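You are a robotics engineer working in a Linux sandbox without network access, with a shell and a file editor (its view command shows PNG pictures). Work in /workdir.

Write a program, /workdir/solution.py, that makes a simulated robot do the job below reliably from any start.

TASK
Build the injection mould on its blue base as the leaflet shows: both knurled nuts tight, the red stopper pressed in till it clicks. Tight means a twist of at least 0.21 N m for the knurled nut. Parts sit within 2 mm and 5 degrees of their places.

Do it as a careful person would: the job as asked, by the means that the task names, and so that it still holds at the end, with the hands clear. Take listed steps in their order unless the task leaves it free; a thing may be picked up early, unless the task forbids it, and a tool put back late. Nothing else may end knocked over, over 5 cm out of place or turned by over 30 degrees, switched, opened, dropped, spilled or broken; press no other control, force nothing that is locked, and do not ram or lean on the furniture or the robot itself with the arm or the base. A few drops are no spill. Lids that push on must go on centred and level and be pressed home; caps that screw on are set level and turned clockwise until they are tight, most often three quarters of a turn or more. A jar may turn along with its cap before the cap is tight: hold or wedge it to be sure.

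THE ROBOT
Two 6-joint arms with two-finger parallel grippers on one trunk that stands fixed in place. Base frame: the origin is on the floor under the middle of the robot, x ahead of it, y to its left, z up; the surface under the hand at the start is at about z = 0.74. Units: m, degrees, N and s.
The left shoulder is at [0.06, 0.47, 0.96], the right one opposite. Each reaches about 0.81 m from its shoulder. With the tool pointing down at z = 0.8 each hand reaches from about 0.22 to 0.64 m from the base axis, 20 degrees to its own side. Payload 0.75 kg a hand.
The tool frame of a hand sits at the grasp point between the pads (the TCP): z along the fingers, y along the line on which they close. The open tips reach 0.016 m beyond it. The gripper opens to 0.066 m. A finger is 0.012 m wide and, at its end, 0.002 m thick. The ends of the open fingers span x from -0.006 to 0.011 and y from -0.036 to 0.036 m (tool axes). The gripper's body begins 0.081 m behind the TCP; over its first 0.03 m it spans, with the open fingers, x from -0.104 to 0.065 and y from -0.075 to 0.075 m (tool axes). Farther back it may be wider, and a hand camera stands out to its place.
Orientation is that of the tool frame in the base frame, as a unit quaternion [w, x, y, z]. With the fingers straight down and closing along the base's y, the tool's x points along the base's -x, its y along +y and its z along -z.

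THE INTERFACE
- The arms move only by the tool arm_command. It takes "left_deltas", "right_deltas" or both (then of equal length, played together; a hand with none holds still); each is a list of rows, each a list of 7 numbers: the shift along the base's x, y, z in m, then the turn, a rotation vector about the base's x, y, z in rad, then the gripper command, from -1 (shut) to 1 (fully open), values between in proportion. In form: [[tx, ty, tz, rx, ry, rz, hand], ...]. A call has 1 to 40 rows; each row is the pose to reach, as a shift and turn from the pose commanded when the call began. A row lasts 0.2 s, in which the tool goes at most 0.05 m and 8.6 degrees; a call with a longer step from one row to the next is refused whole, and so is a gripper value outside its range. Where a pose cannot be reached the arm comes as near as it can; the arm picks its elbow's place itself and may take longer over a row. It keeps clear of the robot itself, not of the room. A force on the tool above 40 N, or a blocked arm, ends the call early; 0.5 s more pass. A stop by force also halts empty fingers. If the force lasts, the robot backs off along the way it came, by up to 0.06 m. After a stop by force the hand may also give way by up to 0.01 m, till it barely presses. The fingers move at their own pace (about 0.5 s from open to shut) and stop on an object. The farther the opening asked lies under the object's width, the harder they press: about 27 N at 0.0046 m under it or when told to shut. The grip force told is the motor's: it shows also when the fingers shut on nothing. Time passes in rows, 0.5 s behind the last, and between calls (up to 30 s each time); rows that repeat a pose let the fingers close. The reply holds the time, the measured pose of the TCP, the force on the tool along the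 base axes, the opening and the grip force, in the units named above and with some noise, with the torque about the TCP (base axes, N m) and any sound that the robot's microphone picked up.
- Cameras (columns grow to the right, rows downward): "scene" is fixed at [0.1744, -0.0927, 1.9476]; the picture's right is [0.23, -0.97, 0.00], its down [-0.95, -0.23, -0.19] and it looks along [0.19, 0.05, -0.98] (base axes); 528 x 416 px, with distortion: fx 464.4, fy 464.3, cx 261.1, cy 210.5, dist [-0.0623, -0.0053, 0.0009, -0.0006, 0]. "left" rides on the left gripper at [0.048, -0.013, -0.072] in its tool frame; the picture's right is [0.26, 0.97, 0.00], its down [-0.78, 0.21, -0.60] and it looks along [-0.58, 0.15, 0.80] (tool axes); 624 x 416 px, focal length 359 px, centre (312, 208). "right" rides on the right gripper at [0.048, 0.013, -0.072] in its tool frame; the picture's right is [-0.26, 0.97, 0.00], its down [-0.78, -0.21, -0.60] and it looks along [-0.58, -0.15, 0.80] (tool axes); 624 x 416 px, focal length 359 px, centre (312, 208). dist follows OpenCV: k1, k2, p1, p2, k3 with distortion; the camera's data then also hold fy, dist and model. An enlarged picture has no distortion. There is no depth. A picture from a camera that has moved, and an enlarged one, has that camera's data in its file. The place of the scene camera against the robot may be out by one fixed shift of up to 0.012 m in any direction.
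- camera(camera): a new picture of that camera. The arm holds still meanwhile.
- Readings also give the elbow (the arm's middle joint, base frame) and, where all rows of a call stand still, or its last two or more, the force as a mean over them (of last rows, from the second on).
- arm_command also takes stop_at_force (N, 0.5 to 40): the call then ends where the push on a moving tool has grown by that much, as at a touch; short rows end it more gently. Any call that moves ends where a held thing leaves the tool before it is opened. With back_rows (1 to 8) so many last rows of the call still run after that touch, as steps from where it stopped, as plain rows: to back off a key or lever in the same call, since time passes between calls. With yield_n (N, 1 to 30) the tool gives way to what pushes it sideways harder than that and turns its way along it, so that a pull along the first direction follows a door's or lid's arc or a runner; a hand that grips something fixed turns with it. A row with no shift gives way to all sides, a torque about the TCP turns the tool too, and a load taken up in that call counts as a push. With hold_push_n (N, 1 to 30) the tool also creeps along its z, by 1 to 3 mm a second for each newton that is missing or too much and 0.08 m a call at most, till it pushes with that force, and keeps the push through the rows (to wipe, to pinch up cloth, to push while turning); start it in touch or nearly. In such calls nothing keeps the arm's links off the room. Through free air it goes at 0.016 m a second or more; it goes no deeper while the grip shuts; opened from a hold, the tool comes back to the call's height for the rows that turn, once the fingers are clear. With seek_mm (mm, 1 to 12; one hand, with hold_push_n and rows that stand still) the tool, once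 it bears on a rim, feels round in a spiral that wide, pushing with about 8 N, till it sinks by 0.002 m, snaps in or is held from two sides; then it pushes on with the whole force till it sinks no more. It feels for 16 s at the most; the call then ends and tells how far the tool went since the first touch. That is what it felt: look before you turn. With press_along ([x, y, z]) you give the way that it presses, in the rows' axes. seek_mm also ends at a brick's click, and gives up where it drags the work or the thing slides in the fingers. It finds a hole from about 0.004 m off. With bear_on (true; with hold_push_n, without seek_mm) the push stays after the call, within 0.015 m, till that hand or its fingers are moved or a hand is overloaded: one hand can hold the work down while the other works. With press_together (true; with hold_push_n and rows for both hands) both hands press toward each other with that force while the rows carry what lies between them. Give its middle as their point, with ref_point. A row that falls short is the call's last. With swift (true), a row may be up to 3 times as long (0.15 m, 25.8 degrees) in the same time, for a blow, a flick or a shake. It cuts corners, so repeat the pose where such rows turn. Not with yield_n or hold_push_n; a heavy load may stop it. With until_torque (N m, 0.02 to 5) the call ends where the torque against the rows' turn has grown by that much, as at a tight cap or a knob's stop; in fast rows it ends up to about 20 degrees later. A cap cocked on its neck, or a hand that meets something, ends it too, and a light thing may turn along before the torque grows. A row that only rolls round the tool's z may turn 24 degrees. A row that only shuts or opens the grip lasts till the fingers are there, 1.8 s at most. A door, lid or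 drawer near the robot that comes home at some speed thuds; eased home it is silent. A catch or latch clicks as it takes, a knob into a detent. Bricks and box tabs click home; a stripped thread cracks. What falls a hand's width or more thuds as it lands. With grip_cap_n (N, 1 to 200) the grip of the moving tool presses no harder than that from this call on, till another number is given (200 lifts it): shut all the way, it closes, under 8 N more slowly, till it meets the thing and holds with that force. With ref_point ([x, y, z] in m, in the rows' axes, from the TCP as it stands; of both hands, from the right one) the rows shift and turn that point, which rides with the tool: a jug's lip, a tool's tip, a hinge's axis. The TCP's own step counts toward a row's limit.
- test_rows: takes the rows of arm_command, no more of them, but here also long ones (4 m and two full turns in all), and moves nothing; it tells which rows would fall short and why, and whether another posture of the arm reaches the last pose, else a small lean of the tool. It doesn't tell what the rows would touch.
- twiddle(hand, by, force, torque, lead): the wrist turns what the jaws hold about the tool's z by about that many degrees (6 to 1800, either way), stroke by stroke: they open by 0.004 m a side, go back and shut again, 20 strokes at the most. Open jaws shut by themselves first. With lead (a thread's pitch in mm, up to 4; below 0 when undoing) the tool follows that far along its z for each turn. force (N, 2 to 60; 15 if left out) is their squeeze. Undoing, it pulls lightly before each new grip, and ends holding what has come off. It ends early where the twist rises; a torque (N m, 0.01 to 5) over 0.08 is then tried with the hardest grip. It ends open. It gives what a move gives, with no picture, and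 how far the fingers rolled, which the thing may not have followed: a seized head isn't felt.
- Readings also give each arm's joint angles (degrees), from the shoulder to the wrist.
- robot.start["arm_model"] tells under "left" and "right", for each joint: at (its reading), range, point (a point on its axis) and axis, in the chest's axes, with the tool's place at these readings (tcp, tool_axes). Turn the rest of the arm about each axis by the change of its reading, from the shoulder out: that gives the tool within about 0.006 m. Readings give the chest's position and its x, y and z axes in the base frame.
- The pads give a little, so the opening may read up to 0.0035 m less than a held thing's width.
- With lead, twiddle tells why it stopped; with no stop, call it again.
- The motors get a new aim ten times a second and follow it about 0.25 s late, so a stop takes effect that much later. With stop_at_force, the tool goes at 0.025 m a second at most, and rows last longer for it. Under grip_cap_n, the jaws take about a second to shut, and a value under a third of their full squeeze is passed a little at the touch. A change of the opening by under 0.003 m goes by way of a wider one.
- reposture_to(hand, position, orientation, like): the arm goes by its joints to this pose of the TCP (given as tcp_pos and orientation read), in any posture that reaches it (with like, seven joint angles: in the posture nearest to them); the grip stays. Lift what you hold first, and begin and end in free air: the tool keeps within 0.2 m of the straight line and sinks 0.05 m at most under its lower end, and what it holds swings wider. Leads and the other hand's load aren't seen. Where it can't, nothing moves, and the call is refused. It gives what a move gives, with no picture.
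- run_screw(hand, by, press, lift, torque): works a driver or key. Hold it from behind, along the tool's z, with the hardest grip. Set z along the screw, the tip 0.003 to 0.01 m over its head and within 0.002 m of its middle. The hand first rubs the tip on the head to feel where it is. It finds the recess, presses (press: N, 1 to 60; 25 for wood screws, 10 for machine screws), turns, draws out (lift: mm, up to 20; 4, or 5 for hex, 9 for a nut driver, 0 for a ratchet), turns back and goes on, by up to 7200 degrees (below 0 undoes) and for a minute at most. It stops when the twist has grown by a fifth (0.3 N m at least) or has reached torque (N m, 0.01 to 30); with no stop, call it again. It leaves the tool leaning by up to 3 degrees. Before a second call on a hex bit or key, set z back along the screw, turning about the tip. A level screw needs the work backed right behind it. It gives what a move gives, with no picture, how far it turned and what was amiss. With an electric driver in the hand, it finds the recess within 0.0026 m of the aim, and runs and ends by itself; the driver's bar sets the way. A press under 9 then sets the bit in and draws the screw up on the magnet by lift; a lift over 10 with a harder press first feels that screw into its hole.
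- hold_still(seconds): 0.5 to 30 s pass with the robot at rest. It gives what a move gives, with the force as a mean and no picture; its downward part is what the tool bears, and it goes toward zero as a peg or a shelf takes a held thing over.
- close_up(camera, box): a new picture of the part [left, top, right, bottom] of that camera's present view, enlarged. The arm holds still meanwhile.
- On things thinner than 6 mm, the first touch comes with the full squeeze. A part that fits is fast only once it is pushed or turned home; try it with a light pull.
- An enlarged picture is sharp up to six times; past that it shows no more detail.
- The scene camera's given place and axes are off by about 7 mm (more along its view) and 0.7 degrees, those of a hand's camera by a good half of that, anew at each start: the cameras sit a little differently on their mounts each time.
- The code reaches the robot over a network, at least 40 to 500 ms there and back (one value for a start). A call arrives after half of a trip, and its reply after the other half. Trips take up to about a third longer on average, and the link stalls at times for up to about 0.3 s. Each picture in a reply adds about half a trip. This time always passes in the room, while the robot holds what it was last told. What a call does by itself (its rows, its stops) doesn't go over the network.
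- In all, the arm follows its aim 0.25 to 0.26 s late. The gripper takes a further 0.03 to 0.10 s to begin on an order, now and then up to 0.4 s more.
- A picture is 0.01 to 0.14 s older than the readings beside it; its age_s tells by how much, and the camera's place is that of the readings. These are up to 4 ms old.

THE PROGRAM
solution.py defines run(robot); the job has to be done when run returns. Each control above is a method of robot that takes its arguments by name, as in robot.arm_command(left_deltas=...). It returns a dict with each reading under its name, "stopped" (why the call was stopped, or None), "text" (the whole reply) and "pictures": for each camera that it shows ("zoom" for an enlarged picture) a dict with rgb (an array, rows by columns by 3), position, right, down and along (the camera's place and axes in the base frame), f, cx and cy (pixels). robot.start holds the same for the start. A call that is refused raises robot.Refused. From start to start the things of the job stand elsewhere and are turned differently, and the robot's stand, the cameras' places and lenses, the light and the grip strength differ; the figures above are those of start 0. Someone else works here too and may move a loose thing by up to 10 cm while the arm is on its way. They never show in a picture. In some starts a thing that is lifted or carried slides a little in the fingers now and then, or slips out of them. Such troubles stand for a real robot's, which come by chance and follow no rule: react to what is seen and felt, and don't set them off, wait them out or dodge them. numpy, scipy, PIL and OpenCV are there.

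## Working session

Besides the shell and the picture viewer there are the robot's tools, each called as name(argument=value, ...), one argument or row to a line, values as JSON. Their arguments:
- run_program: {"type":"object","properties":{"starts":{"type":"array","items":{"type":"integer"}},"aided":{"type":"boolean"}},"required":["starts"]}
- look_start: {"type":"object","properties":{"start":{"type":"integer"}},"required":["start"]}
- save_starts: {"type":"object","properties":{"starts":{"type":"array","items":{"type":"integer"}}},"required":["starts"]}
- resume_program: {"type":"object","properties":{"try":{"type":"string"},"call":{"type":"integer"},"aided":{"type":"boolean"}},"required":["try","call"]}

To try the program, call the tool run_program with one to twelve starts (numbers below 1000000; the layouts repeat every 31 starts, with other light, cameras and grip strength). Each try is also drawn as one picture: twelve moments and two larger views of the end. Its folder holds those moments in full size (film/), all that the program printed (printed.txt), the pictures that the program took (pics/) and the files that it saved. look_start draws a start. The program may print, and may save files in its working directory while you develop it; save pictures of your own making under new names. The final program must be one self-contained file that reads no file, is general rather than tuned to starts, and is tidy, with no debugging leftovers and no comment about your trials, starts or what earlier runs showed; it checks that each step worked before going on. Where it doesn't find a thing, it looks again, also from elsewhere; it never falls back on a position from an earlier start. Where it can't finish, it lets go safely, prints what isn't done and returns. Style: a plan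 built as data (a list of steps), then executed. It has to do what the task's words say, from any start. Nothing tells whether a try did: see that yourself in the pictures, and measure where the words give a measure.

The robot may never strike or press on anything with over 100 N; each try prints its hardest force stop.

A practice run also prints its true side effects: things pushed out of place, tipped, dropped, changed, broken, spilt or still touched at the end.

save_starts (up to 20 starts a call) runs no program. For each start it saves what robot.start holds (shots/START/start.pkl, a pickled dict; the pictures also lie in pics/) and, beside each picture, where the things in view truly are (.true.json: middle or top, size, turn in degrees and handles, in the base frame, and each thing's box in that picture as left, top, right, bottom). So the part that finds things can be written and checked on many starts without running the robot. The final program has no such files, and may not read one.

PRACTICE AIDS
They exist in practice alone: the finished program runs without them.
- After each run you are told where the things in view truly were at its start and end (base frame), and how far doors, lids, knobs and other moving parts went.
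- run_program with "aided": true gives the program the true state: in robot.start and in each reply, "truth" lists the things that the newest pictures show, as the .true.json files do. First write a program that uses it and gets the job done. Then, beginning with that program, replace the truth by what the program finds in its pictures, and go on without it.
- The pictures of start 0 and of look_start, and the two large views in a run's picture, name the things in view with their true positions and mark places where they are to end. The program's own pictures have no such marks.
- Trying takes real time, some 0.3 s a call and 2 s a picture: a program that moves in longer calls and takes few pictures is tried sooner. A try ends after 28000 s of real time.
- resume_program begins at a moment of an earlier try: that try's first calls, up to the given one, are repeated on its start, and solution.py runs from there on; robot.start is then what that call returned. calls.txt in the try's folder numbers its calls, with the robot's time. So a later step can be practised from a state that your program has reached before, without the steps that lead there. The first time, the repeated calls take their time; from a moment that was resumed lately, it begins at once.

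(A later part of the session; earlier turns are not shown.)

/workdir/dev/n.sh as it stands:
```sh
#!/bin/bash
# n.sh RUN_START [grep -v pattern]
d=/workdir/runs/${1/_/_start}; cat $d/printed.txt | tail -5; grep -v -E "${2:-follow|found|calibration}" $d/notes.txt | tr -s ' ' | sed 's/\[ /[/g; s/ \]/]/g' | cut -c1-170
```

run_program(
  starts=[126,127,129,130,131,132,135,138,141,142,143,147],
  aided=true,
)

```text
start 126: the program ran to its end; ended at 1710 s after 881 calls; force stops 0; side effects: none; picture: runs/032_start126/film.png
truly, at the start (base frame, m): mould base middle [0.566, -0.036, 0.803], turned -90.0 degrees; ejector plate middle [0.389, 0.127, 0.753], turned 2.0 degrees; retainer plate middle [0.435, 0.32, 0.752], turned -90.0 degrees; core plate middle [0.624, 0.171, 0.756], turned -98.0 degrees; cavity plate middle [0.44, -0.25, 0.758], turned -90.0 degrees; top plate middle [0.735, -0.314, 0.751], turned -159.0 degrees; spacer block middle [0.47, 0.053, 0.761], turned 155.0 degrees; ejector pin middle [0.51, 0.345, 0.779], turned -90.0 degrees; return spring middle [0.743, 0.347, 0.751], turned -178.0 degrees; core insert middle [0.525, 0.144, 0.757], turned -17.0 degrees; guide bush middle [0.503, -0.367, 0.763], turned -16.0 degrees; spacer block middle [0.387, -0.068, 0.761], turned 36.0 degrees; ejector pin middle [0.51, 0.285, 0.779], turned -90.0 degrees; return spring middle [0.527, 0.414, 0.751], turned 22.0 degrees; core insert middle [0.693, 0.329, 0.757], turned 77.0 degrees; guide bush middle [0.392, -0.006, 0.755], turned -43.0 degrees
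truly, at the end (base frame, m): mould base middle [0.391, 0.003, 0.803], turned -89.0 degrees; ejector plate middle [0.391, 0.004, 0.763], turned 91.0 degrees; retainer plate middle [0.391, 0.004, 0.772], turned 92.0 degrees; core plate middle [0.391, 0.003, 0.809], turned -89.0 degrees; cavity plate middle [0.391, 0.003, 0.827], turned -89.0 degrees; top plate middle [0.391, 0.004, 0.843], turned -89.0 degrees; spacer block middle [0.392, -0.055, 0.779], turned 91.0 degrees; spacer block middle [0.39, 0.061, 0.779], turned 91.0 degrees; sprue bush middle [0.391, 0.004, 0.847], turned -120.0 degrees; locating ring middle [0.391, 0.003, 0.854], turned 0.0 degrees; knurled nut middle [0.39, 0.061, 0.856], turned -13.0 degrees; knurled nut middle [0.392, -0.055, 0.856], turned 52.0 degrees; dust stopper middle [0.391, 0.004, 0.866], turned -131.0 degrees; cavity parts board middle [0.535, -0.3, 0.75], turned -90.0 degrees
Trouble: the arm was stopped: stopped in row 13 (left hand): the held thing left the tool; the commanded pose is now the measured one
Trouble: the cavity plate does not sit right
Trouble: the cavity plate does not sit right
Trouble: the cavity plate does not sit right
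Trouble: the cavity plate does not sit right
Trouble: the cavity plate does not sit right
Trouble: the arm was stopped: stopped in row 14 (right hand): the held thing left the tool; the commanded pose is now the measured one
Trouble: the guide bush is not where it was
The mould is built.

start 127: the program ran to its end; ended at 1442 s after 767 calls; force stops 0; side effects: none; picture: runs/032_start127/film.png
truly, at the start (base frame, m): mould base middle [0.514, -0.025, 0.803], turned -90.0 degrees; ejector plate middle [0.385, 0.185, 0.753], turned -90.0 degrees; retainer plate middle [0.385, 0.32, 0.752], turned -90.0 degrees; core plate middle [0.595, 0.2, 0.756], turned -90.0 degrees; cavity plate middle [0.39, -0.25, 0.758], turned -90.0 degrees; top plate middle [0.651, -0.317, 0.754], turned 24.0 degrees; spacer block middle [0.488, 0.21, 0.769], turned -90.0 degrees; ejector pin middle [0.46, 0.345, 0.779], turned -90.0 degrees; return spring middle [0.695, 0.313, 0.751], turned 119.0 degrees; core insert middle [0.446, 0.423, 0.749], turned -117.0 degrees; guide bush middle [0.392, 0.03, 0.755], turned -52.0 degrees; spacer block middle [0.488, 0.145, 0.769], turned -90.0 degrees; ejector pin middle [0.46, 0.285, 0.779], turned -90.0 degrees; return spring middle [0.625, 0.063, 0.751], turned 129.0 degrees; core insert middle [0.585, 0.326, 0.757], turned 45.0 degrees; guide bush middle [0.347, 0.037, 0.755], turned -108.0 degrees
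truly, at the end (base frame, m): mould base middle [0.341, 0.004, 0.803], turned -89.0 degrees; ejector plate middle [0.341, 0.003, 0.763], turned 91.0 degrees; core plate middle [0.341, 0.003, 0.809], turned -89.0 degrees; cavity plate middle [0.34, 0.004, 0.827], turned -89.0 degrees; top plate middle [0.341, 0.003, 0.843], turned 91.0 degrees; spacer block middle [0.34, 0.062, 0.779], turned -89.0 degrees; spacer block middle [0.342, -0.054, 0.779], turned -89.0 degrees; sprue bush middle [0.34, 0.003, 0.847], turned -96.0 degrees; locating ring middle [0.341, 0.003, 0.854], turned -41.0 degrees; knurled nut middle [0.34, 0.062, 0.856], turned -133.0 degrees; knurled nut middle [0.342, -0.054, 0.856], turned -161.0 degrees; dust stopper middle [0.34, 0.003, 0.866], turned -180.0 degrees; cavity parts board middle [0.485, -0.3, 0.75], turned -90.0 degrees; ejector parts board middle [0.485, 0.25, 0.75], turned -90.0 degrees
EXPERIMENT: one nut is turned over on purpose
Trouble: the cavity plate does not sit right
Trouble: the nut does not get tight
The mould is built.

start 129: the program ran to its end; ended at 1128 s after 570 calls; force stops 0; side effects: none; picture: runs/032_start129/film.png
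truly, at the start (base frame, m): mould base middle [0.484, -0.08, 0.803], turned -85.0 degrees; ejector plate middle [0.385, 0.135, 0.753], turned -90.0 degrees; retainer plate middle [0.385, 0.27, 0.752], turned -90.0 degrees; core plate middle [0.595, 0.15, 0.756], turned -90.0 degrees; cavity plate middle [0.39, -0.3, 0.758], turned -90.0 degrees; top plate middle [0.678, -0.389, 0.752], turned -179.0 degrees; spacer block middle [0.515, 0.084, 0.769], turned 17.0 degrees; ejector pin middle [0.46, 0.295, 0.779], turned -90.0 degrees; return spring middle [0.447, 0.06, 0.759], turned 99.0 degrees; core insert middle [0.372, 0.417, 0.749], turned 68.0 degrees; guide bush middle [0.289, -0.476, 0.755], turned -141.0 degrees; spacer block middle [0.336, -0.037, 0.761], turned 58.0 degrees; ejector pin middle [0.46, 0.235, 0.779], turned -90.0 degrees; return spring middle [0.682, 0.251, 0.751], turned -159.0 degrees; core insert middle [0.42, 0.373, 0.749], turned -111.0 degrees; guide bush middle [0.448, -0.386, 0.763], turned 69.0 degrees
truly, at the end (base frame, m): mould base middle [0.352, -0.104, 0.803], turned -86.0 degrees; ejector plate middle [0.351, -0.103, 0.763], turned 94.0 degrees; retainer plate middle [0.351, -0.103, 0.772], turned 94.0 degrees; core plate middle [0.352, -0.103, 0.809], turned -86.0 degrees; cavity plate middle [0.352, -0.104, 0.827], turned -86.0 degrees; top plate middle [0.352, -0.103, 0.843], turned -86.0 degrees; spacer block middle [0.348, -0.046, 0.779], turned -86.0 degrees; ejector pin middle [0.351, -0.086, 0.795], turned -117.0 degrees; core insert middle [0.351, -0.087, 0.818], turned 92.0 degrees; spacer block middle [0.355, -0.161, 0.779], turned 93.0 degrees; ejector pin middle [0.353, -0.12, 0.795], turned -86.0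 degrees; core insert middle [0.353, -0.121, 0.818], turned -106.0 degrees; guide bush middle [0.356, -0.162, 0.832], turned 105.0 degrees; sprue bush middle [0.352, -0.104, 0.847], turned -152.0 degrees; locating ring middle [0.352, -0.103, 0.854], turned 86.0 degrees; knurled nut middle [0.355, -0.161, 0.856], turned -56.0 degrees
Trouble: the spacer block is not where it was
Trouble: the arm was stopped: stopped in row 16 (right hand): the held thing left the tool; the commanded pose is now the measured one
The mould is built.

start 130: the program ran to its end; ended at 1516 s after 546 calls; force stops 0; side effects: none; picture: runs/032_start130/film.png
truly, at the start (base frame, m): mould base middle [0.501, -0.068, 0.803], turned -76.0 degrees; ejector plate middle [0.325, 0.017, 0.749], turned 54.0 degrees; retainer plate middle [0.486, 0.416, 0.744], turned -18.0 degrees; core plate middle [0.595, 0.15, 0.756], turned -90.0 degrees; cavity plate middle [0.39, -0.3, 0.758], turned -90.0 degrees; top plate middle [0.595, -0.3, 0.754], turned -90.0 degrees; spacer block middle [0.488, 0.16, 0.769], turned -90.0 degrees; ejector pin middle [0.46, 0.295, 0.779], turned -90.0 degrees; return spring middle [0.518, 0.095, 0.759], turned 128.0 degrees; core insert middle [0.684, 0.253, 0.749], turned 154.0 degrees; guide bush middle [0.305, -0.289, 0.755], turned -55.0 degrees; spacer block middle [0.416, 0.071, 0.769], turned -67.0 degrees; ejector pin middle [0.46, 0.235, 0.779], turned -90.0 degrees; return spring middle [0.686, 0.371, 0.751], turned -54.0 degrees; core insert middle [0.606, 0.265, 0.757], turned 99.0 degrees; guide bush middle [0.343, -0.533, 0.755], turned -102.0 degrees
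truly, at the end (base frame, m): mould base middle [0.349, -0.102, 0.803], turned -87.0 degrees; ejector plate middle [0.35, -0.102, 0.763], turned 93.0 degrees; retainer plate middle [0.39, 0.241, 0.752], turned -37.0 degrees; core plate middle [0.595, 0.15, 0.756], turned -90.0 degrees; cavity plate middle [0.481, -0.11, 0.75], turned -80.0 degrees; top plate middle [0.595, -0.3, 0.754], turned -90.0 degrees; spacer block middle [0.346, -0.045, 0.779], turned -87.0 degrees; ejector pin middle [0.202, -0.063, 0.05], turned -50.0 degrees; return spring middle [0.518, 0.095, 0.759], turned 128.0 degrees; core insert middle [0.723, 0.194, 0.749], turned 149.0 degrees; guide bush middle [0.305, -0.289, 0.755], turned -55.0 degrees; spacer block middle [0.353, -0.16, 0.779], turned -87.0 degrees; ejector pin middle [0.351, -0.119, 0.795], turned -162.0 degrees; return spring middle [0.686, 0.371, 0.751], turned -54.0 degrees; core insert middle [0.606, 0.265, 0.757], turned 98.0 degrees; guide bush middle [0.343, -0.533, 0.755], turned -102.0 degrees
EXPERIMENT: one nut is turned over on purpose
Trouble: the retainer plate has turned in the fingers
Trouble: the arm was stopped: stopped in row 27 (left hand): the held thing left the tool; the commanded pose is now the measured one
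Trouble: the ejector pin does not sit right
Trouble: the fingers missed the ejector pin
Trouble: the fingers missed the ejector pin
Trouble: the ejector pin cannot be grasped where it lies
Trouble: the ejector pin cannot be grasped where it lies
Trouble: the ejector pin cannot be grasped where it lies
Trouble: the ejector pin cannot be grasped where it lies
Trouble: the ejector pin cannot be grasped where it lies
Trouble: the ejector pin is not where it was
Trouble: the ejector pin cannot be grasped where it lies
Trouble: the fingers missed the ejector pin
Trouble: the ejector pin is not where it was
Trouble: the ejector pin is not where it was
Trouble: the ejector pin cannot be grasped where it lies
Trouble: the ejector pin cannot be grasped where it lies
Trouble: the ejector pin cannot be grasped where it lies
Trouble: the ejector pin has moved
Trouble: the ejector pin has moved
Trouble: the fingers missed the ejector pin
Not done: stand the second ejector pin on its head
Not done: put the retainer plate over the pins
Not done: put the first return spring on its guide pin
Not done: put the second return spring on its guide pin
Not done: put the core plate on the pillars
Not done: put the first core insert into its pocket
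Not done: put the second core insert into its pocket
Not done: lay the cavity plate on the core plate
Not done: put the first guide bush on its pillar
Not done: put the second guide bush on its pillar
Not done: put the top plate on the bushes
Not done: screw the first knurled nut tight
Not done: screw the second knurled nut tight
Not done: put the sprue bush into the top plate
Not done: put the locating ring round the sprue bush
Not done: press the stopper in till it clicks

start 131: the program ran to its end; ended at 1544 s after 811 calls; force stops 0; side effects: none; picture: runs/032_start131/film.png
truly, at the start (base frame, m): mould base middle [0.526, -0.138, 0.803], turned -90.0 degrees; ejector plate middle [0.385, 0.085, 0.753], turned -90.0 degrees; retainer plate middle [0.385, 0.22, 0.752], turned -90.0 degrees; core plate middle [0.595, 0.1, 0.756], turned -90.0 degrees; cavity plate middle [0.39, -0.35, 0.758], turned -90.0 degrees; top plate middle [0.595, -0.35, 0.754], turned -90.0 degrees; spacer block middle [0.512, -0.004, 0.768], turned 62.0 degrees; ejector pin middle [0.46, 0.245, 0.779], turned -90.0 degrees; return spring middle [0.635, 0.233, 0.759], turned 33.0 degrees; core insert middle [0.542, 0.158, 0.757], turned 83.0 degrees; guide bush middle [0.292, -0.362, 0.755], turned -92.0 degrees; spacer block middle [0.694, 0.264, 0.761], turned 15.0 degrees; ejector pin middle [0.46, 0.185, 0.779], turned -90.0 degrees; return spring middle [0.416, 0.333, 0.751], turned -112.0 degrees; core insert middle [0.441, 0.051, 0.757], turned -54.0 degrees; guide bush middle [0.392, -0.555, 0.755], turned 1.0 degrees
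truly, at the end (base frame, m): mould base middle [0.34, -0.152, 0.803], turned -94.0 degrees; retainer plate middle [0.34, -0.152, 0.772], turned 86.0 degrees; core plate middle [0.34, -0.152, 0.809], turned 86.0 degrees; cavity plate middle [0.34, -0.152, 0.827], turned -94.0 degrees; top plate middle [0.34, -0.153, 0.843], turned -94.0 degrees; spacer block middle [0.336, -0.21, 0.779], turned 86.0 degrees; core insert middle [0.342, -0.135, 0.818], turned 75.0 degrees; spacer block middle [0.345, -0.094, 0.779], turned -93.0 degrees; sprue bush middle [0.34, -0.152, 0.847], turned -147.0 degrees; locating ring middle [0.34, -0.152, 0.854], turned 47.0 degrees; knurled nut middle [0.344, -0.094, 0.856], turned 106.0 degrees; knurled nut middle [0.336, -0.21, 0.856], turned -105.0 degrees; dust stopper middle [0.34, -0.152, 0.866], turned -115.0 degrees; cavity parts board middle [0.485, -0.4, 0.75], turned -90.0 degrees
EXPERIMENT: one nut is turned over on purpose
Trouble: the core plate does not go in
Trouble: the nut does not get tight
Trouble: the arm was stopped: stopped in row 8 (right hand): the held thing left the tool; the commanded pose is now the measured one
The mould is built.

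start 132: the program ran to its end; ended at 1206 s after 590 calls; force stops 0; side effects: none; picture: runs/032_start132/film.png
truly, at the start (base frame, m): mould base middle [0.511, -0.036, 0.803], turned -92.0 degrees; ejector plate middle [0.385, 0.185, 0.753], turned -90.0 degrees; retainer plate middle [0.385, 0.32, 0.752], turned -90.0 degrees; core plate middle [0.555, 0.177, 0.756], turned -83.0 degrees; cavity plate middle [0.39, -0.25, 0.758], turned -90.0 degrees; top plate middle [0.595, -0.25, 0.754], turned -90.0 degrees; spacer block middle [0.39, 0.465, 0.761], turned 34.0 degrees; ejector pin middle [0.46, 0.345, 0.779], turned -90.0 degrees; return spring middle [0.74, 0.328, 0.751], turned -100.0 degrees; core insert middle [0.49, 0.109, 0.757], turned 152.0 degrees; guide bush middle [0.445, -0.328, 0.763], turned 134.0 degrees; spacer block middle [0.334, -0.061, 0.761], turned 141.0 degrees; ejector pin middle [0.46, 0.285, 0.779], turned -90.0 degrees; return spring middle [0.636, 0.308, 0.759], turned 150.0 degrees; core insert middle [0.381, 0.416, 0.75], turned -4.0 degrees; guide bush middle [0.575, -0.433, 0.763], turned -10.0 degrees
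truly, at the end (base frame, m): mould base middle [0.34, 0.004, 0.803], turned -87.0 degrees; retainer plate middle [0.339, 0.004, 0.772], turned -87.0 degrees; core plate middle [0.339, 0.004, 0.809], turned -87.0 degrees; cavity plate middle [0.339, 0.005, 0.827], turned -87.0 degrees; top plate middle [0.34, 0.005, 0.843], turned -87.0 degrees; spacer block middle [0.336, 0.062, 0.779], turned -87.0 degrees; spacer block middle [0.343, -0.053, 0.779], turned 93.0 degrees; sprue bush middle [0.34, 0.005, 0.847], turned -147.0 degrees; locating ring middle [0.339, 0.005, 0.854], turned 111.0 degrees; knurled nut middle [0.343, -0.054, 0.856], turned 166.0 degrees; knurled nut middle [0.336, 0.062, 0.856], turned 28.0 degrees; dust stopper middle [0.34, 0.005, 0.866], turned -89.0 degrees; cavity parts board middle [0.485, -0.3, 0.75], turned -90.0 degrees; ejector parts board middle [0.485, 0.25, 0.75], turned -90.0 degrees
Trouble: the guide bush is not where it was
The mould is built.

start 135: the program ran to its end; ended at 1248 s after 648 calls; force stops 0; side effects: none; picture: runs/032_start135/film.png
truly, at the start (base frame, m): mould base middle [0.521, -0.013, 0.803], turned -87.0 degrees; ejector plate middle [0.337, 0.108, 0.753], turned 178.0 degrees; retainer plate middle [0.385, 0.32, 0.752], turned -90.0 degrees; core plate middle [0.595, 0.2, 0.756], turned -90.0 degrees; cavity plate middle [0.512, -0.473, 0.754], turned 173.0 degrees; top plate middle [0.653, -0.286, 0.754], turned 171.0 degrees; spacer block middle [0.366, 0.444, 0.761], turned 98.0 degrees; ejector pin middle [0.46, 0.345, 0.779], turned -90.0 degrees; return spring middle [0.432, 0.06, 0.751], turned -135.0 degrees; guide bush middle [0.338, 0.037, 0.755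], turned 96.0 degrees; spacer block middle [0.457, 0.131, 0.769], turned 176.0 degrees; ejector pin middle [0.46, 0.285, 0.779], turned -90.0 degrees; return spring middle [0.428, 0.394, 0.759], turned -21.0 degrees; core insert middle [0.687, 0.338, 0.749], turned -33.0 degrees; guide bush middle [0.678, -0.396, 0.749], turned 93.0 degrees; sprue bush middle [0.643, -0.177, 0.764], turned 162.0 degrees
truly, at the end (base frame, m): mould base middle [0.343, -0.005, 0.803], turned -92.0 degrees; ejector plate middle [0.343, -0.005, 0.763], turned 88.0 degrees; retainer plate middle [0.343, -0.004, 0.772], turned -93.0 degrees; core plate middle [0.343, -0.005, 0.809], turned -92.0 degrees; cavity plate middle [0.342, -0.005, 0.827], turned -92.0 degrees; top plate middle [0.343, -0.004, 0.843], turned -91.0 degrees; spacer block middle [0.345, 0.053, 0.779], turned 88.0 degrees; spacer block middle [0.341, -0.063, 0.779], turned 88.0 degrees; sprue bush middle [0.342, -0.005, 0.847], turned -157.0 degrees; locating ring middle [0.343, -0.006, 0.854], turned 166.0 degrees; knurled nut middle [0.345, 0.053, 0.856], turned -53.0 degrees; knurled nut middle [0.341, -0.063, 0.856], turned 72.0 degrees; dust stopper middle [0.342, -0.005, 0.866], turned -142.0 degrees; cavity parts board middle [0.485, -0.3, 0.75], turned -90.0 degrees; ejector parts board middle [0.485, 0.25, 0.75], turned -90.0 degrees
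EXPERIMENT: one nut is turned over on purpose
Trouble: the knurled nut has moved
Trouble: the knurled nut is not where it was
Trouble: the arm was stopped: stopped in row 10 (right hand): the held thing left the tool; the commanded pose is now the measured one
Trouble: the knurled nut is not where it was
The mould is built.

start 138: the program ran to its end; ended at 1599 s after 742 calls; force stops 0; side effects: none; picture: runs/032_start138/film.png
truly, at the start (base frame, m): mould base middle [0.507, 0.059, 0.803], turned -93.0 degrees; ejector plate middle [0.393, 0.21, 0.753], turned 160.0 degrees; retainer plate middle [0.419, 0.533, 0.749], turned 68.0 degrees; core plate middle [0.595, 0.3, 0.756], turned -90.0 degrees; cavity plate middle [0.39, -0.15, 0.758], turned -90.0 degrees; top plate middle [0.554, -0.243, 0.754], turned 93.0 degrees; spacer block middle [0.51, 0.21, 0.769], turned 27.0 degrees; ejector pin middle [0.46, 0.445, 0.779], turned -90.0 degrees; return spring middle [0.542, 0.31, 0.759], turned 34.0 degrees; core insert middle [0.677, 0.415, 0.749], turned -38.0 degrees; spacer block middle [0.405, 0.133, 0.761], turned -70.0 degrees; ejector pin middle [0.46, 0.385, 0.779], turned -90.0 degrees; return spring middle [0.464, 0.254, 0.759], turned -154.0 degrees; core insert middle [0.674, 0.531, 0.749], turned -55.0 degrees; guide bush middle [0.666, -0.155, 0.755], turned -110.0 degrees; sprue bush middle [0.687, -0.377, 0.756], turned 62.0 degrees
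truly, at the end (base frame, m): mould base middle [0.359, 0.059, 0.803], turned -80.0 degrees; ejector plate middle [0.36, 0.058, 0.763], turned 100.0 degrees; retainer plate middle [0.359, 0.058, 0.772], turned -80.0 degrees; core plate middle [0.359, 0.058, 0.809], turned -80.0 degrees; cavity plate middle [0.359, 0.058, 0.827], turned -80.0 degrees; top plate middle [0.358, 0.058, 0.843], turned 100.0 degrees; spacer block middle [0.369, 0.002, 0.779], turned -81.0 degrees; spacer block middle [0.349, 0.116, 0.779], turned 100.0 degrees; sprue bush middle [0.359, 0.059, 0.847], turned 108.0 degrees; locating ring middle [0.359, 0.058, 0.854], turned -141.0 degrees; knurled nut middle [0.369, 0.001, 0.856], turned -53.0 degrees; knurled nut middle [0.349, 0.116, 0.856], turned -158.0 degrees; dust stopper middle [0.359, 0.059, 0.866], turned -41.0 degrees; ejector parts board middle [0.485, 0.35, 0.75], turned -90.0 degrees
Trouble: the cavity plate does not sit right
Trouble: the nut does not get tight
Trouble: the knurled nut is not where it was
Trouble: the mould is not where it was
The mould is built.

start 141: the program ran to its end; ended at 1170 s after 613 calls; force stops 0; side effects: none; picture: runs/032_start141/film.png
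truly, at the start (base frame, m): mould base middle [0.438, -0.136, 0.803], turned -90.0 degrees; ejector plate middle [0.335, 0.085, 0.753], turned -90.0 degrees; retainer plate middle [0.335, 0.22, 0.752], turned -90.0 degrees; core plate middle [0.545, 0.1, 0.756], turned -90.0 degrees; cavity plate middle [0.335, -0.415, 0.758], turned -4.0 degrees; top plate middle [0.545, -0.35, 0.754], turned -90.0 degrees; spacer block middle [0.301, -0.088, 0.761], turned 65.0 degrees; ejector pin middle [0.41, 0.245, 0.779], turned -90.0 degrees; core insert middle [0.49, 0.068, 0.757], turned 4.0 degrees; guide bush middle [0.461, -0.484, 0.763], turned -114.0 degrees; spacer block middle [0.439, 0.016, 0.769], turned 117.0 degrees; ejector pin middle [0.41, 0.185, 0.779], turned -90.0 degrees; return spring middle [0.63, 0.234, 0.751], turned 147.0 degrees; core insert middle [0.381, 0.322, 0.749], turned 129.0 degrees; guide bush middle [0.346, -0.554, 0.755], turned 125.0 degrees; sprue bush middle [0.282, -0.159, 0.756], turned 109.0 degrees
truly, at the end (base frame, m): mould base middle [0.438, -0.136, 0.803], turned -90.0 degrees; core plate middle [0.438, -0.137, 0.809], turned -90.0 degrees; cavity plate middle [0.438, -0.137, 0.827], turned 90.0 degrees; top plate middle [0.437, -0.137, 0.843], turned -90.0 degrees; spacer block middle [0.438, -0.195, 0.779], turned 90.0 degrees; ejector pin middle [0.438, -0.12, 0.795], turned -147.0 degrees; core insert middle [0.438, -0.153, 0.818], turned -60.0 degrees; spacer block middle [0.438, -0.079, 0.779], turned 90.0 degrees; ejector pin middle [0.438, -0.153, 0.795], turned -135.0 degrees; core insert middle [0.438, -0.12, 0.818], turned -17.0 degrees; sprue bush middle [0.438, -0.137, 0.847], turned 100.0 degrees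; locating ring middle [0.438, -0.137, 0.854], turned -19.0 degrees; knurled nut middle [0.438, -0.078, 0.856], turned 72.0 degrees; knurled nut middle [0.438, -0.194, 0.856], turned 123.0 degrees; dust stopper middle [0.438, -0.137, 0.866], turned 136.0 degrees; cavity parts board middle [0.435, -0.4, 0.75], turned -90.0 degrees
EXPERIMENT: one nut is turned over on purpose
Trouble: the ejector pin has moved
Trouble: the return spring has turned in the fingers
Trouble: the return spring has moved
Trouble: the cavity plate does not sit right
Trouble: the knurled nut is not where it was
The mould is built.

start 142: the program ran to its end; ended at 2024 s after 1177 calls; force stops 0; side effects: none; picture: runs/032_start142/film.png
truly, at the start (base frame, m): mould base middle [0.552, 0.025, 0.803], turned -94.0 degrees; ejector plate middle [0.435, 0.235, 0.753], turned -90.0 degrees; retainer plate middle [0.435, 0.37, 0.752], turned -90.0 degrees; core plate middle [0.645, 0.25, 0.756], turned -90.0 degrees; cavity plate middle [0.44, -0.2, 0.758], turned -90.0 degrees; top plate middle [0.723, -0.27, 0.752], turned -16.0 degrees; spacer block middle [0.557, 0.173, 0.769], turned -179.0 degrees; ejector pin middle [0.51, 0.395, 0.779], turned -90.0 degrees; return spring middle [0.456, 0.107, 0.751], turned 120.0 degrees; core insert middle [0.443, 0.136, 0.75], turned 3.0 degrees; guide bush middle [0.414, -0.014, 0.755], turned 143.0 degrees; spacer block middle [0.498, 0.156, 0.769], turned 106.0 degrees; ejector pin middle [0.51, 0.335, 0.779], turned -90.0 degrees; return spring middle [0.464, 0.464, 0.751], turned -151.0 degrees; core insert middle [0.666, 0.353, 0.757], turned -178.0 degrees; guide bush middle [0.414, -0.417, 0.755], turned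 73.0 degrees
truly, at the end (base frame, m): mould base middle [0.413, 0.029, 0.803], turned -73.0 degrees; retainer plate middle [0.413, 0.029, 0.772], turned 107.0 degrees; core plate middle [0.413, 0.029, 0.809], turned -73.0 degrees; cavity plate middle [0.413, 0.028, 0.827], turned -73.0 degrees; top plate middle [0.413, 0.028, 0.843], turned 108.0 degrees; spacer block middle [0.396, 0.084, 0.779], turned 107.0 degrees; ejector pin middle [0.408, 0.045, 0.795], turned -118.0 degrees; core insert middle [0.417, 0.012, 0.818], turned -144.0 degrees; guide bush middle [0.43, -0.027, 0.832], turned 152.0 degrees; spacer block middle [0.43, -0.027, 0.779], turned 107.0 degrees; ejector pin middle [0.418, 0.012, 0.795], turned -118.0 degrees; core insert middle [0.408, 0.044, 0.818], turned 123.0 degrees; guide bush middle [0.396, 0.084, 0.832], turned -163.0 degrees; sprue bush middle [0.514, -0.375, 0.764], turned 114.0 degrees; locating ring middle [0.666, -0.4, 0.752], turned 28.0 degrees; knurled nut middle [0.43, -0.027, 0.87], turned -45.0 degrees
Trouble: the nut does not get tight
Trouble: the knurled nut is not where it was
Trouble: the knurled nut has moved
Trouble: the knurled nut does not sit right
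Trouble: the knurled nut does not sit right
Trouble: the knurled nut does not sit right
Trouble: the knurled nut does not sit right
Trouble: the knurled nut does not go in
Trouble: the knurled nut does not go in
Trouble: the knurled nut does not go in
Trouble: the knurled nut does not sit right
Trouble: the knurled nut does not sit right
Trouble: the knurled nut does not sit right
Not done: screw the first knurled nut tight
Not done: screw the second knurled nut tight
Not done: put the sprue bush into the top plate
Not done: put the locating ring round the sprue bush
Not done: press the stopper in till it clicks

start 143: the program ran to its end; ended at 1737 s after 781 calls; force stops 0; side effects: none; picture: runs/032_start143/film.png
truly, at the start (base frame, m): mould base middle [0.55, -0.066, 0.803], turned -92.0 degrees; ejector plate middle [0.386, -0.073, 0.745], turned 89.0 degrees; retainer plate middle [0.435, 0.27, 0.752], turned -90.0 degrees; core plate middle [0.645, 0.15, 0.756], turned -90.0 degrees; cavity plate middle [0.378, -0.269, 0.758], turned -90.0 degrees; top plate middle [0.712, -0.456, 0.752], turned -99.0 degrees; spacer block middle [0.343, 0.037, 0.761], turned -176.0 degrees; ejector pin middle [0.51, 0.295, 0.779], turned -90.0 degrees; return spring middle [0.447, 0.379, 0.751], turned 98.0 degrees; core insert middle [0.748, 0.265, 0.749], turned -32.0 degrees; guide bush middle [0.497, -0.349, 0.763], turned -42.0 degrees; spacer block middle [0.459, 0.046, 0.768], turned 169.0 degrees; ejector pin middle [0.51, 0.235, 0.779], turned -90.0 degrees; return spring middle [0.687, 0.251, 0.759], turned 77.0 degrees; core insert middle [0.589, 0.245, 0.757], turned 6.0 degrees; guide bush middle [0.584, -0.473, 0.763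], turned 94.0 degrees
truly, at the end (base frame, m): mould base middle [0.387, -0.102, 0.803], turned -94.0 degrees; core plate middle [0.387, -0.102, 0.809], turned -95.0 degrees; cavity plate middle [0.388, -0.102, 0.827], turned -94.0 degrees; top plate middle [0.388, -0.102, 0.843], turned -94.0 degrees; spacer block middle [0.383, -0.16, 0.779], turned -95.0 degrees; ejector pin middle [0.388, -0.085, 0.795], turned -124.0 degrees; core insert middle [0.389, -0.085, 0.818], turned -118.0 degrees; spacer block middle [0.392, -0.044, 0.779], turned -95.0 degrees; ejector pin middle [0.386, -0.119, 0.795], turned -169.0 degrees; core insert middle [0.386, -0.119, 0.818], turned -79.0 degrees; sprue bush middle [0.388, -0.102, 0.847], turned 10.0 degrees; locating ring middle [0.388, -0.101, 0.854], turned 49.0 degrees; knurled nut middle [0.383, -0.16, 0.856], turned -134.0 degrees; knurled nut middle [0.392, -0.044, 0.856], turned -26.0 degrees; dust stopper middle [0.388, -0.102, 0.866], turned 84.0 degrees; cavity parts board middle [0.535, -0.35, 0.75], turned -90.0 degrees
EXPERIMENT: one nut is turned over on purpose
Trouble: the arm was stopped: stopped in row 9 (right hand): the held thing left the tool; the commanded pose is now the measured one
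Trouble: the knurled nut has turned in the fingers
Trouble: the knurled nut has turned in the fingers
Trouble: the knurled nut does not go in
The mould is built.

start 147: the program ran to its end; ended at 1543 s after 763 calls; force stops 0; side effects: none; picture: runs/032_start147/film.png
truly, at the start (base frame, m): mould base middle [0.443, -0.082, 0.803], turned -96.0 degrees; ejector plate middle [0.431, 0.059, 0.753], turned 172.0 degrees; retainer plate middle [0.335, 0.27, 0.752], turned -90.0 degrees; core plate middle [0.545, 0.15, 0.756], turned -90.0 degrees; cavity plate middle [0.34, -0.3, 0.758], turned -90.0 degrees; top plate middle [0.545, -0.3, 0.754], turned -90.0 degrees; spacer block middle [0.438, 0.16, 0.769], turned -90.0 degrees; ejector pin middle [0.41, 0.295, 0.779], turned -90.0 degrees; core insert middle [0.645, 0.309, 0.749], turned 92.0 degrees; guide bush middle [0.297, -0.061, 0.755], turned 29.0 degrees; spacer block middle [0.277, 0.035, 0.766], turned -163.0 degrees; ejector pin middle [0.41, 0.235, 0.779], turned -90.0 degrees; return spring middle [0.376, 0.361, 0.746], turned -175.0 degrees; core insert middle [0.586, 0.253, 0.757], turned -176.0 degrees; guide bush middle [0.624, -0.333, 0.749], turned 92.0 degrees; sprue bush middle [0.434, -0.423, 0.764], turned -177.0 degrees
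truly, at the end (base frame, m): mould base middle [0.289, -0.044, 0.803], turned -92.0 degrees; ejector plate middle [0.289, -0.044, 0.763], turned 88.0 degrees; retainer plate middle [0.289, -0.044, 0.772], turned 88.0 degrees; core plate middle [0.289, -0.044, 0.809], turned -92.0 degrees; cavity plate middle [0.289, -0.044, 0.827], turned -92.0 degrees; top plate middle [0.29, -0.044, 0.843], turned -92.0 degrees; spacer block middle [0.291, 0.014, 0.779], turned -92.0 degrees; spacer block middle [0.288, -0.102, 0.779], turned 88.0 degrees; sprue bush middle [0.289, -0.045, 0.847], turned -124.0 degrees; locating ring middle [0.289, -0.045, 0.854], turned 8.0 degrees; knurled nut middle [0.288, -0.102, 0.856], turned 31.0 degrees; knurled nut middle [0.291, 0.014, 0.856], turned -47.0 degrees; dust stopper middle [0.289, -0.045, 0.866], turned -60.0 degrees; cavity parts board middle [0.435, -0.35, 0.75], turned -90.0 degrees
EXPERIMENT: one nut is turned over on purpose
Trouble: the guide bush is not where it was
Trouble: the arm was stopped: stopped in row 13 (left hand): the held thing left the tool; the commanded pose is now the measured one
Trouble: the nut does not get tight
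Trouble: the arm was stopped: stopped in row 13 (right hand): the held thing left the tool; the commanded pose is now the measured one
The mould is built.
```

```bash
cd /workdir; f(){ dev/n.sh 032_$1 "follow|calibration|settled|vantage" | awk '/STEP screw the first knurled/{p=1} /STEP put the sprue/{p=0} p' | awk '/ roll /{ if($0~/roll 160 /){n++; last=$0}; next} {if(n){print "   ..." n " strokes; " substr(last,1,135); n=0}; print}' | cut -c1-150; }; f 142 | head -64; echo ======; f 138 | head -50
```

```text
 828.9 c429 p103 STEP screw the first knurled nut tight 1
 833.2 c431 p104 confirm knurled nut 0.59 [0.28 0.08 -1.94 -0.32 0.64 8.09]
 839.2 c435 p104 gripped knurled nut 26.20 of 27.80 29.00
 844.4 c437 p105 grip knurled nut 0.59 [1.78 0. -2.21 0.14 -0.71 0.]
 844.4 c438 p106 mould 0.55 334.57 [0.43 -1.5 1.8 -0.33 0.25 -0.27]
 849.0 c440 p106 sunk 119 [0.12 -0.11 123.47] BLOCKED
 850.6 c442 p107 grip knurled nut 0.61 [0.16 -0. -0.04 -0.24 1.91 0.]
 850.6 c443 p108 mould 0.56 320.73 [-0.19 -0.21 0.15 -0.23 -0.03 0.04]
 853.5 c444 p108 sunk 119 [0.25 0.06 123.83] BLOCKED
 857.4 c446 p108 sunk 119 [-0.38 -0.45 118.73] OK
   ...11 strokes; 1050.6 c551 p108 roll 160 at 159.1 [-0.07, 0.02, 0.05] [1.9, 0.9, -0.5] w 0.0 [400.1 -35.17 872.7] None 
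1052.6 c552 p108 pulled 8.73
1057.5 c555 p108 TROUBLE Trouble('the nut does not get tight')
1060.1 c557 p108 STEP screw the first knurled nut tight 2
1072.8 c561 p109 confirm knurled nut 0.11 [0.78 -2.2 0.2 0.16 -0.07 0.]
1072.8 c561 p109 TROUBLE Trouble('the knurled nut is not where it was')
1091.1 c568 p112 STEP screw the first knurled nut tight 3
1096.1 c570 p113 confirm knurled nut 0.67 [0.48 0.65 0.48 3.7 -7.14 1.99]
1096.1 c570 p113 TROUBLE Trouble('the knurled nut has moved')
1096.1 c570 p113 STEP screw the first knurled nut tight 4
1099.5 c572 p114 confirm knurled nut 0.60 [-0.15 0.2 -1.24 2.01 0.03 -0.61]
1105.4 c576 p114 gripped knurled nut 26.90 of 27.80 29.10
1109.2 c578 p115 grip knurled nut 0.67 [1.49 -0.02 -2.24 0.25 -4.27 0.14]
1118.1 c584 p116 confirm knurled nut 0.67 [1.95 0.46 -1.49 0.08 -0. 1.42]
1118.1 c584 p116 STEP screw the first knurled nut tight 5
1121.3 c586 p117 confirm knurled nut 0.53 [-0.73 -0.2 0.65 -0.08 -0.5 -0.03]
1127.3 c590 p117 gripped knurled nut 26.90 of 27.80 28.80
1132.2 c592 p118 grip knurled nut 0.57 [0.4 0. -1.13 -0.01 0.45 0.]
1132.2 c593 p119 matched mould 0.69 325.05 [21.48 4.68 -1.19 0.67 -0.05 14.64]
1132.2 c593 p119 mould 0.69 325.05 [21.48 4.68 0.76 0.08 0.09 14.64]
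1140.2 c596 p119 sunk 119 [0.31 0.19 122.81] BLOCKED
1141.8 c598 p120 grip knurled nut 0.61 [0.03 0.01 0. -0.04 0.17 -0.]
1141.8 c599 p121 mould 0.55 316.58 [0.08 -0.25 0.16 -0.1 -0.04 0.05]
1144.4 c600 p121 sunk 119 [0.65 0.38 125.21] BLOCKED
1148.4 c602 p121 sunk 119 [-0.09 -0.16 122.55] BLOCKED
1152.2 c604 p121 sunk 119 [2.05 1.64 126.21] BLOCKED
1154.0 c606 p122 grip knurled nut 0.61 [0.06 -0. -0.09 0.06 0.08 -0.]
1154.0 c607 p123 mould 0.55 315.73 [0.11 -0.13 0.14 0.02 -0.02 0.04]
1157.5 c608 p123 sunk 119 [0.01 -0.17 122.46] OK
   ...1 strokes; 1166.4 c614 p123 roll 160 at -155.1 [0.13, -0.13, -0.24] [0.3, 0.8, 2.5] w 25.9 [433.42 -30. 866.04] stopped in row 2 (right hand): t
1181.5 c629 p124 mould 0.63 223.21 [-0.63 0.24 0.06 0.41 0.01 0.09]
1181.5 c629 p124 seated knurled nut 0.60 [0.1 -0.49 13.91 -1.01 0.02 -0.]
1183.4 c631 p125 mould 0.70 238.62 [0.15 0.09 -0.24 0.11 0.24 0.21]
1183.4 c631 p125 seated knurled nut 0.68 [1.04 0.03 12.14 -0.19 2.1 -0.]
1183.4 c631 p125 TROUBLE Trouble('the knurled nut does not sit right')
1186.2 c633 p125 STEP screw the first knurled nut tight 6
1191.6 c636 p126 confirm knurled nut 0.58 [0.72 -0.52 1.61 -0.41 1.37 0.02]
1191.6 c637 p127 mould 0.60 289.78 [1.04 0.43 -0.23 0.34 0.09 -0.18]
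1197.7 c641 p127 gripped knurled nut 27.20 of 27.80 29.30
1202.0 c643 p128 grip knurled nut 0.66 [0.85 0.02 -1.95 -0.97 -2.4 0.13]
1211.0 c649 p129 confirm knurled nut 0.57 [-0.1 0.93 -1.22 -0.41 0.6 -9.23]
1211.0 c649 p129 STEP screw the first knurled nut tight 7
1214.3 c651 p130 confirm knurled nut 0.50 [-0.91 -0.57 0.8 -0.11 -0.6 0.23]
1219.3 c654 p130 gripped knurled nut 25.90 of 27.80 29.20
1224.4 c656 p131 grip knurled nut 0.59 [-1.29 -0.08 -0.79 -0.05 0.11 -0.]
1224.4 c657 p132 mould 0.55 328.53 [-0.47 -1.21 0.57 0.07 -0. -0.24]
1229.5 c659 p132 sunk 119 [-0.02 0.32 123.13] BLOCKED
1231.0 c661 p133 grip knurled nut 0.61 [0.05 0.02 -0.05 -0.04 0.16 -0.]
1231.0 c662 p134 mould 0.55 344.71 [0.21 0.4 0.29 -0.05 0.08 0.07]
1233.8 c663 p134 sunk 119 [-0.7 -0.14 122.49] OK
   ...1 strokes; 1245.7 c671 p134 roll 160 at -136.6 [0.01, 0.02, -0.38] [5.2, 7.0, 2.9] w 26.2 [438. -29.38 868.26] stopped in row 3 (right hand): th
1257.8 c682 p135 mould 0.65 235.53 [-0.92 0.4 -0.56 0.15 0.29 0.39]
1257.8 c682 p135 seated knurled nut 0.59 [0.2 0.24 14.11 -1.45 -0.25 -0.01]
1260.0 c684 p136 mould 0.68 269.84 [0.3 0.03 -0.51 0.17 0.07 -0.37]
======
 836.6 c390 p95 STEP screw the first knurled nut tight 1
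 841.9 c392 p96 confirm knurled nut 0.54 [0.21 0.24 0.38 0.06 0.25 -0.14]
 849.2 c396 p96 gripped knurled nut 27.00 of 27.80 20.70
 854.9 c398 p97 grip knurled nut 0.64 [-0.38 0.07 -0.59 -0.12 -1.1 0.]
 854.9 c399 p98 mould 0.64 187.89 [-0.26 -0.2 0.32 0.51 -0.2 0.3]
 860.5 c401 p98 sunk 119 [0.22 -0.36 118.9] OK
   ...11 strokes; 1191.6 c549 p98 roll 160 at 159.2 [-0.06, -0.01, 0.03] [0.8, 0.8, 0.8] w 0.0 [338.55 -11.14 865.16] None 
1193.9 c550 p98 pulled 7.37
1199.6 c553 p98 TROUBLE Trouble('the nut does not get tight')
1202.6 c555 p98 STEP screw the first knurled nut tight 2
1209.1 c557 p99 confirm knurled nut 0.06 [6.86 -1.62 -0.29 0.25 0.04 0.]
1209.1 c557 p99 TROUBLE Trouble('the knurled nut is not where it was')
1229.0 c564 p102 found knurled nut [371.29 1.51 855.67] tilt 1 0.65
1229.0 c564 p102 STEP screw the first knurled nut tight 3
1234.1 c566 p103 confirm knurled nut 0.39 [-0.32 -0.14 0.77 0.56 0.05 0.13]
1234.1 c567 p104 matched mould 0.39 77.83 [18.7 0.86 1.06 -0.72 -0.87 7.75]
1234.1 c567 p104 mould 0.14 19.03 [3.17 -0.75 0.2 0.07 -0.03 0.92]
1234.1 c567 p104 TROUBLE Trouble('the mould is not where it was')
1245.4 c570 p105 matched mould 0.69 511.17 [18.48 13.19 -1.43 -0.3 -0.31 8.22]
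1245.4 c570 p105 STEP draw the base within easy reach 3
1245.4 c570 p105 site None from [361.99 58.04 802.8]
1245.4 c570 p105 STEP screw the first knurled nut tight 4
1250.8 c572 p106 confirm knurled nut 0.60 [0.42 -0.86 0.1 0.21 0.36 -0.12]
1250.8 c573 p107 mould 0.71 51.54 [-0.75 -1.46 -0.97 -0.11 -0.03 -0.05]
1258.7 c577 p107 gripped knurled nut 27.00 of 27.80 21.30
1258.7 c578 p108 grip knurled nut 0.66 [0.37 -0.06 -1.01 -0.36 0.35 0.]
   ...1 strokes; 1267.2 c583 p108 roll 160 at -145.7 [0.02, 0.22, -0.36] [3.6, -5.2, -0.1] w 25.9 [370.78 -4.89 867.94] stopped in row 3 (left hand): 
1283.7 c597 p109 mould 0.65 72.76 [-0.42 0.84 -0.42 -0.11 0.15 0.02]
1283.7 c597 p109 seated knurled nut 0.67 [0.35 -0.53 1.4 -0.13 0.07 0.]
1283.7 c597 p109 STEP screw the second knurled nut tight 1
1296.2 c601 p110 confirm knurled nut 0.68 [-0.99 -0.73 0.15 0.51 2.34 -0.44]
1303.7 c605 p110 gripped knurled nut 26.10 of 27.80 21.20
1309.4 c607 p111 grip knurled nut 0.70 [0.86 0.1 -0.38 -0.14 -1.33 0.12]
1319.3 c613 p112 confirm knurled nut 0.67 [-0.19 1.38 0.99 0.3 0.01 0.02]
1319.3 c613 p112 STEP screw the second knurled nut tight 2
1331.9 c616 p113 confirm knurled nut 0.58 [-1.6 -1.52 -0. -0.46 0.13 0.03]
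1337.8 c619 p113 gripped knurled nut 26.60 of 27.80 21.20
1344.1 c621 p114 grip knurled nut 0.73 [0.49 -0.02 0.13 0.08 0.18 -0.03]
1354.4 c627 p115 confirm knurled nut 0.68 [1.22 0.14 0.36 -0.29 -0.07 -0.01]
1354.4 c627 p115 STEP screw the second knurled nut tight 3
1358.8 c629 p116 confirm knurled nut 0.64 [-0.37 -0.43 0.11 0.08 0.1 -0.02]
1366.2 c633 p116 gripped knurled nut 27.20 of 27.80 20.70
1371.2 c635 p117 grip knurled nut 0.60 [0.38 -0.09 -0.78 -0.21 0.34 0.]
1371.2 c636 p118 mould 0.66 242.28 [0.49 -0.24 0.25 0.02 -0.44 -0.14]
1377.1 c638 p118 sunk 119 [0.09 0.78 118.61] OK
   ...7 strokes; 1465.7 c674 p118 roll 160 at 72.3 [-0.14, -0.11, -0.2] [-1.0, 2.8, 3.0] w 25.9 [354.78 118.04 868.66] stopped in row 12 (left hand): 
1483.3 c689 p119 matched mould 0.48 254.70 [0.6 0.07 -1.57 -0.14 -0.13 -0.02]
1483.3 c689 p119 mould 0.48 266.78 [0.4 0.6 -1.08 0.64 -0.44 0.11]
1483.3 c689 p119 seated knurled nut 0.65 [0.46 -0.2 1.45 0.55 0.09 0.]
```

```bash
cd /workdir && dev/n.sh 032_130 "follow|calibration|settled|vantage" | awk '/STEP put the retainer/{p=1} p' | head -50 | cut -c1-150
```

```text
 364.0 c185 p45 STEP put the retainer plate over the pins 1
 364.0 c185 p45 route retainer plate [0, 4] 8.26 left lean 15 14 slack 119 14 roll 9 -150 tip [-0.52 0. -0.43] checked 5 5
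 370.5 c187 p46 confirm retainer plate 0.85 [0.19 -0.27 -0.65 0.01 -0.02 0.06]
 376.5 c191 p46 gripped retainer plate 49.30 of 50.00 22.90
 382.4 c193 p47 grip retainer plate 0.85 [0.05 0.05 0.07 -0.21 -0.07 -0.13]
 382.4 c194 p48 mould 0.63 86.77 [0.14 0.16 0.79 -0.03 0.28 0.16]
 390.1 c196 p48 sunk 80 [0.64 -1.86 82.16] OK
 390.1 c197 p49 grip retainer plate 0.86 [0.45 -0.01 0.02 0.12 9.96 0.03]
 393.9 c198 p49 TROUBLE Trouble('the retainer plate has turned in the fingers')
 400.1 c199 p49 TROUBLE Trouble('the arm was stopped: stopped in row 27 (left hand): the held thing left the tool; the commanded pose is now the measu
 412.1 c207 p51 found retainer plate [389.26 240.07 752.93] tilt 0 0.78
 420.8 c210 p52 mould 0.68 365.49 [-0.3 2.41 -0.76 -0.16 0.04 -0.36]
 420.8 c210 p52 seated ejector pin 0.66 [0.14 0. -0.31 0.02 -0.27 -0.]
 423.6 c212 p53 mould 0.70 434.80 [-0.03 -0.16 -0.41 -0.04 0.02 -0.01]
 423.6 c212 p53 seated ejector pin 0.22 [-0.02 1.73 7.82 1.13 3.11 0.]
 425.8 c214 p54 mould 0.72 379.01 [-0.01 0.25 -0.79 -0.15 0.02 -0.07]
 425.8 c214 p54 seated ejector pin 0.18 [-0.83 1.19 7.68 2. 2.21 0.]
 425.8 c214 p54 TROUBLE Trouble('the ejector pin does not sit right')
 444.3 c221 p57 found ejector pin [331.77 304.18 752.63] tilt 92 0.39
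 460.4 c224 p58 confirm ejector pin 0.39 [-10.24 -2.97 -0.31 0.05 -0. 0.01]
 468.9 c227 p59 mould 0.72 371.61 [0.05 -0.27 -0.69 -0.15 0.03 0.1]
 468.9 c227 p59 seated ejector pin 0.66 [0.11 0.01 -0.31 -0.01 -0.09 -0.]
 468.9 c227 p59 STEP stand the second ejector pin on its head 2
 468.9 c227 p59 route ejector pin [0, 1] 5.06 left lean 32 59 slack 211 77 roll 27 -111 tip [0.17 0. 8.4] checked 2 2
 478.8 c230 p60 confirm ejector pin 0.35 [0.28 3.49 0.17 0.53 -0.05 1.36]
 484.6 c234 p60 gripped ejector pin 0.00 of 6.00 18.30
 485.6 c235 p60 TROUBLE Trouble('the fingers missed the ejector pin')
 505.8 c242 p63 found ejector pin [735.82 128.36 772.31] tilt 10 0.44
 514.5 c244 p64 confirm ejector pin 0.35 [-1.93 -0.6 0.05 1.39 -2.06 0.45]
 524.0 c247 p65 mould 0.73 371.30 [0.02 0.17 -0.51 -0.11 0.05 0.01]
 524.0 c247 p65 seated ejector pin 0.64 [0.15 0.02 -0.31 -0.06 -0.06 -0.]
 524.0 c247 p65 STEP stand the second ejector pin on its head 3
 524.0 c247 p65 route ejector pin [0, 1] 7.12 left lean 52 50 slack 17 69 roll -18 -96 tip [1.53 0. 21.21] checked 2 2
 535.5 c250 p66 confirm ejector pin 0.34 [-0.44 5.77 0.02 -1.47 -0.18 0.09]
 540.4 c253 p66 gripped ejector pin 0.00 of 6.00 17.40
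 541.2 c254 p66 TROUBLE Trouble('the fingers missed the ejector pin')
 560.6 c262 p69 found ejector pin [765.84 -393.31 767.09] tilt 30 0.30
 576.2 c265 p70 confirm ejector pin 0.00 [0. 0. 0. 0. 0. 0.]
 576.2 c265 p70 found ejector pin [742.45 -353.04 753.48] tilt 92 0.29
 584.4 c267 p71 confirm ejector pin 0.17 [4.49 -1.93 0.29 0.64 0.29 -0.62]
 584.4 c267 p71 found ejector pin [746.4 122.16 767.89] tilt 33 0.29
 600.4 c270 p72 confirm ejector pin 0.38 [-1.57 1.42 -0.08 -1.24 0.4 1.31]
 610.0 c273 p73 mould 0.72 369.44 [0.14 -0.05 -0.58 -0.15 0.05 -0.05]
 610.0 c273 p73 seated ejector pin 0.63 [0.09 0.02 -0.31 0. -0.13 -0.]
 610.0 c273 p73 STEP stand the second ejector pin on its head 4
 610.0 c273 p73 drag 0 1000.00
 610.0 c273 p73 TROUBLE Trouble('the ejector pin cannot be grasped where it lies')
 634.2 c280 p76 found ejector pin [722.71 46.74 744.62] tilt 92 0.23
 645.7 c282 p77 confirm ejector pin 0.30 [1.23 -0.2 -0.01 0.31 -0.02 -0.09]
 645.7 c282 p77 found ejector pin [721.3 -8.02 744.51] tilt 92 0.19
```

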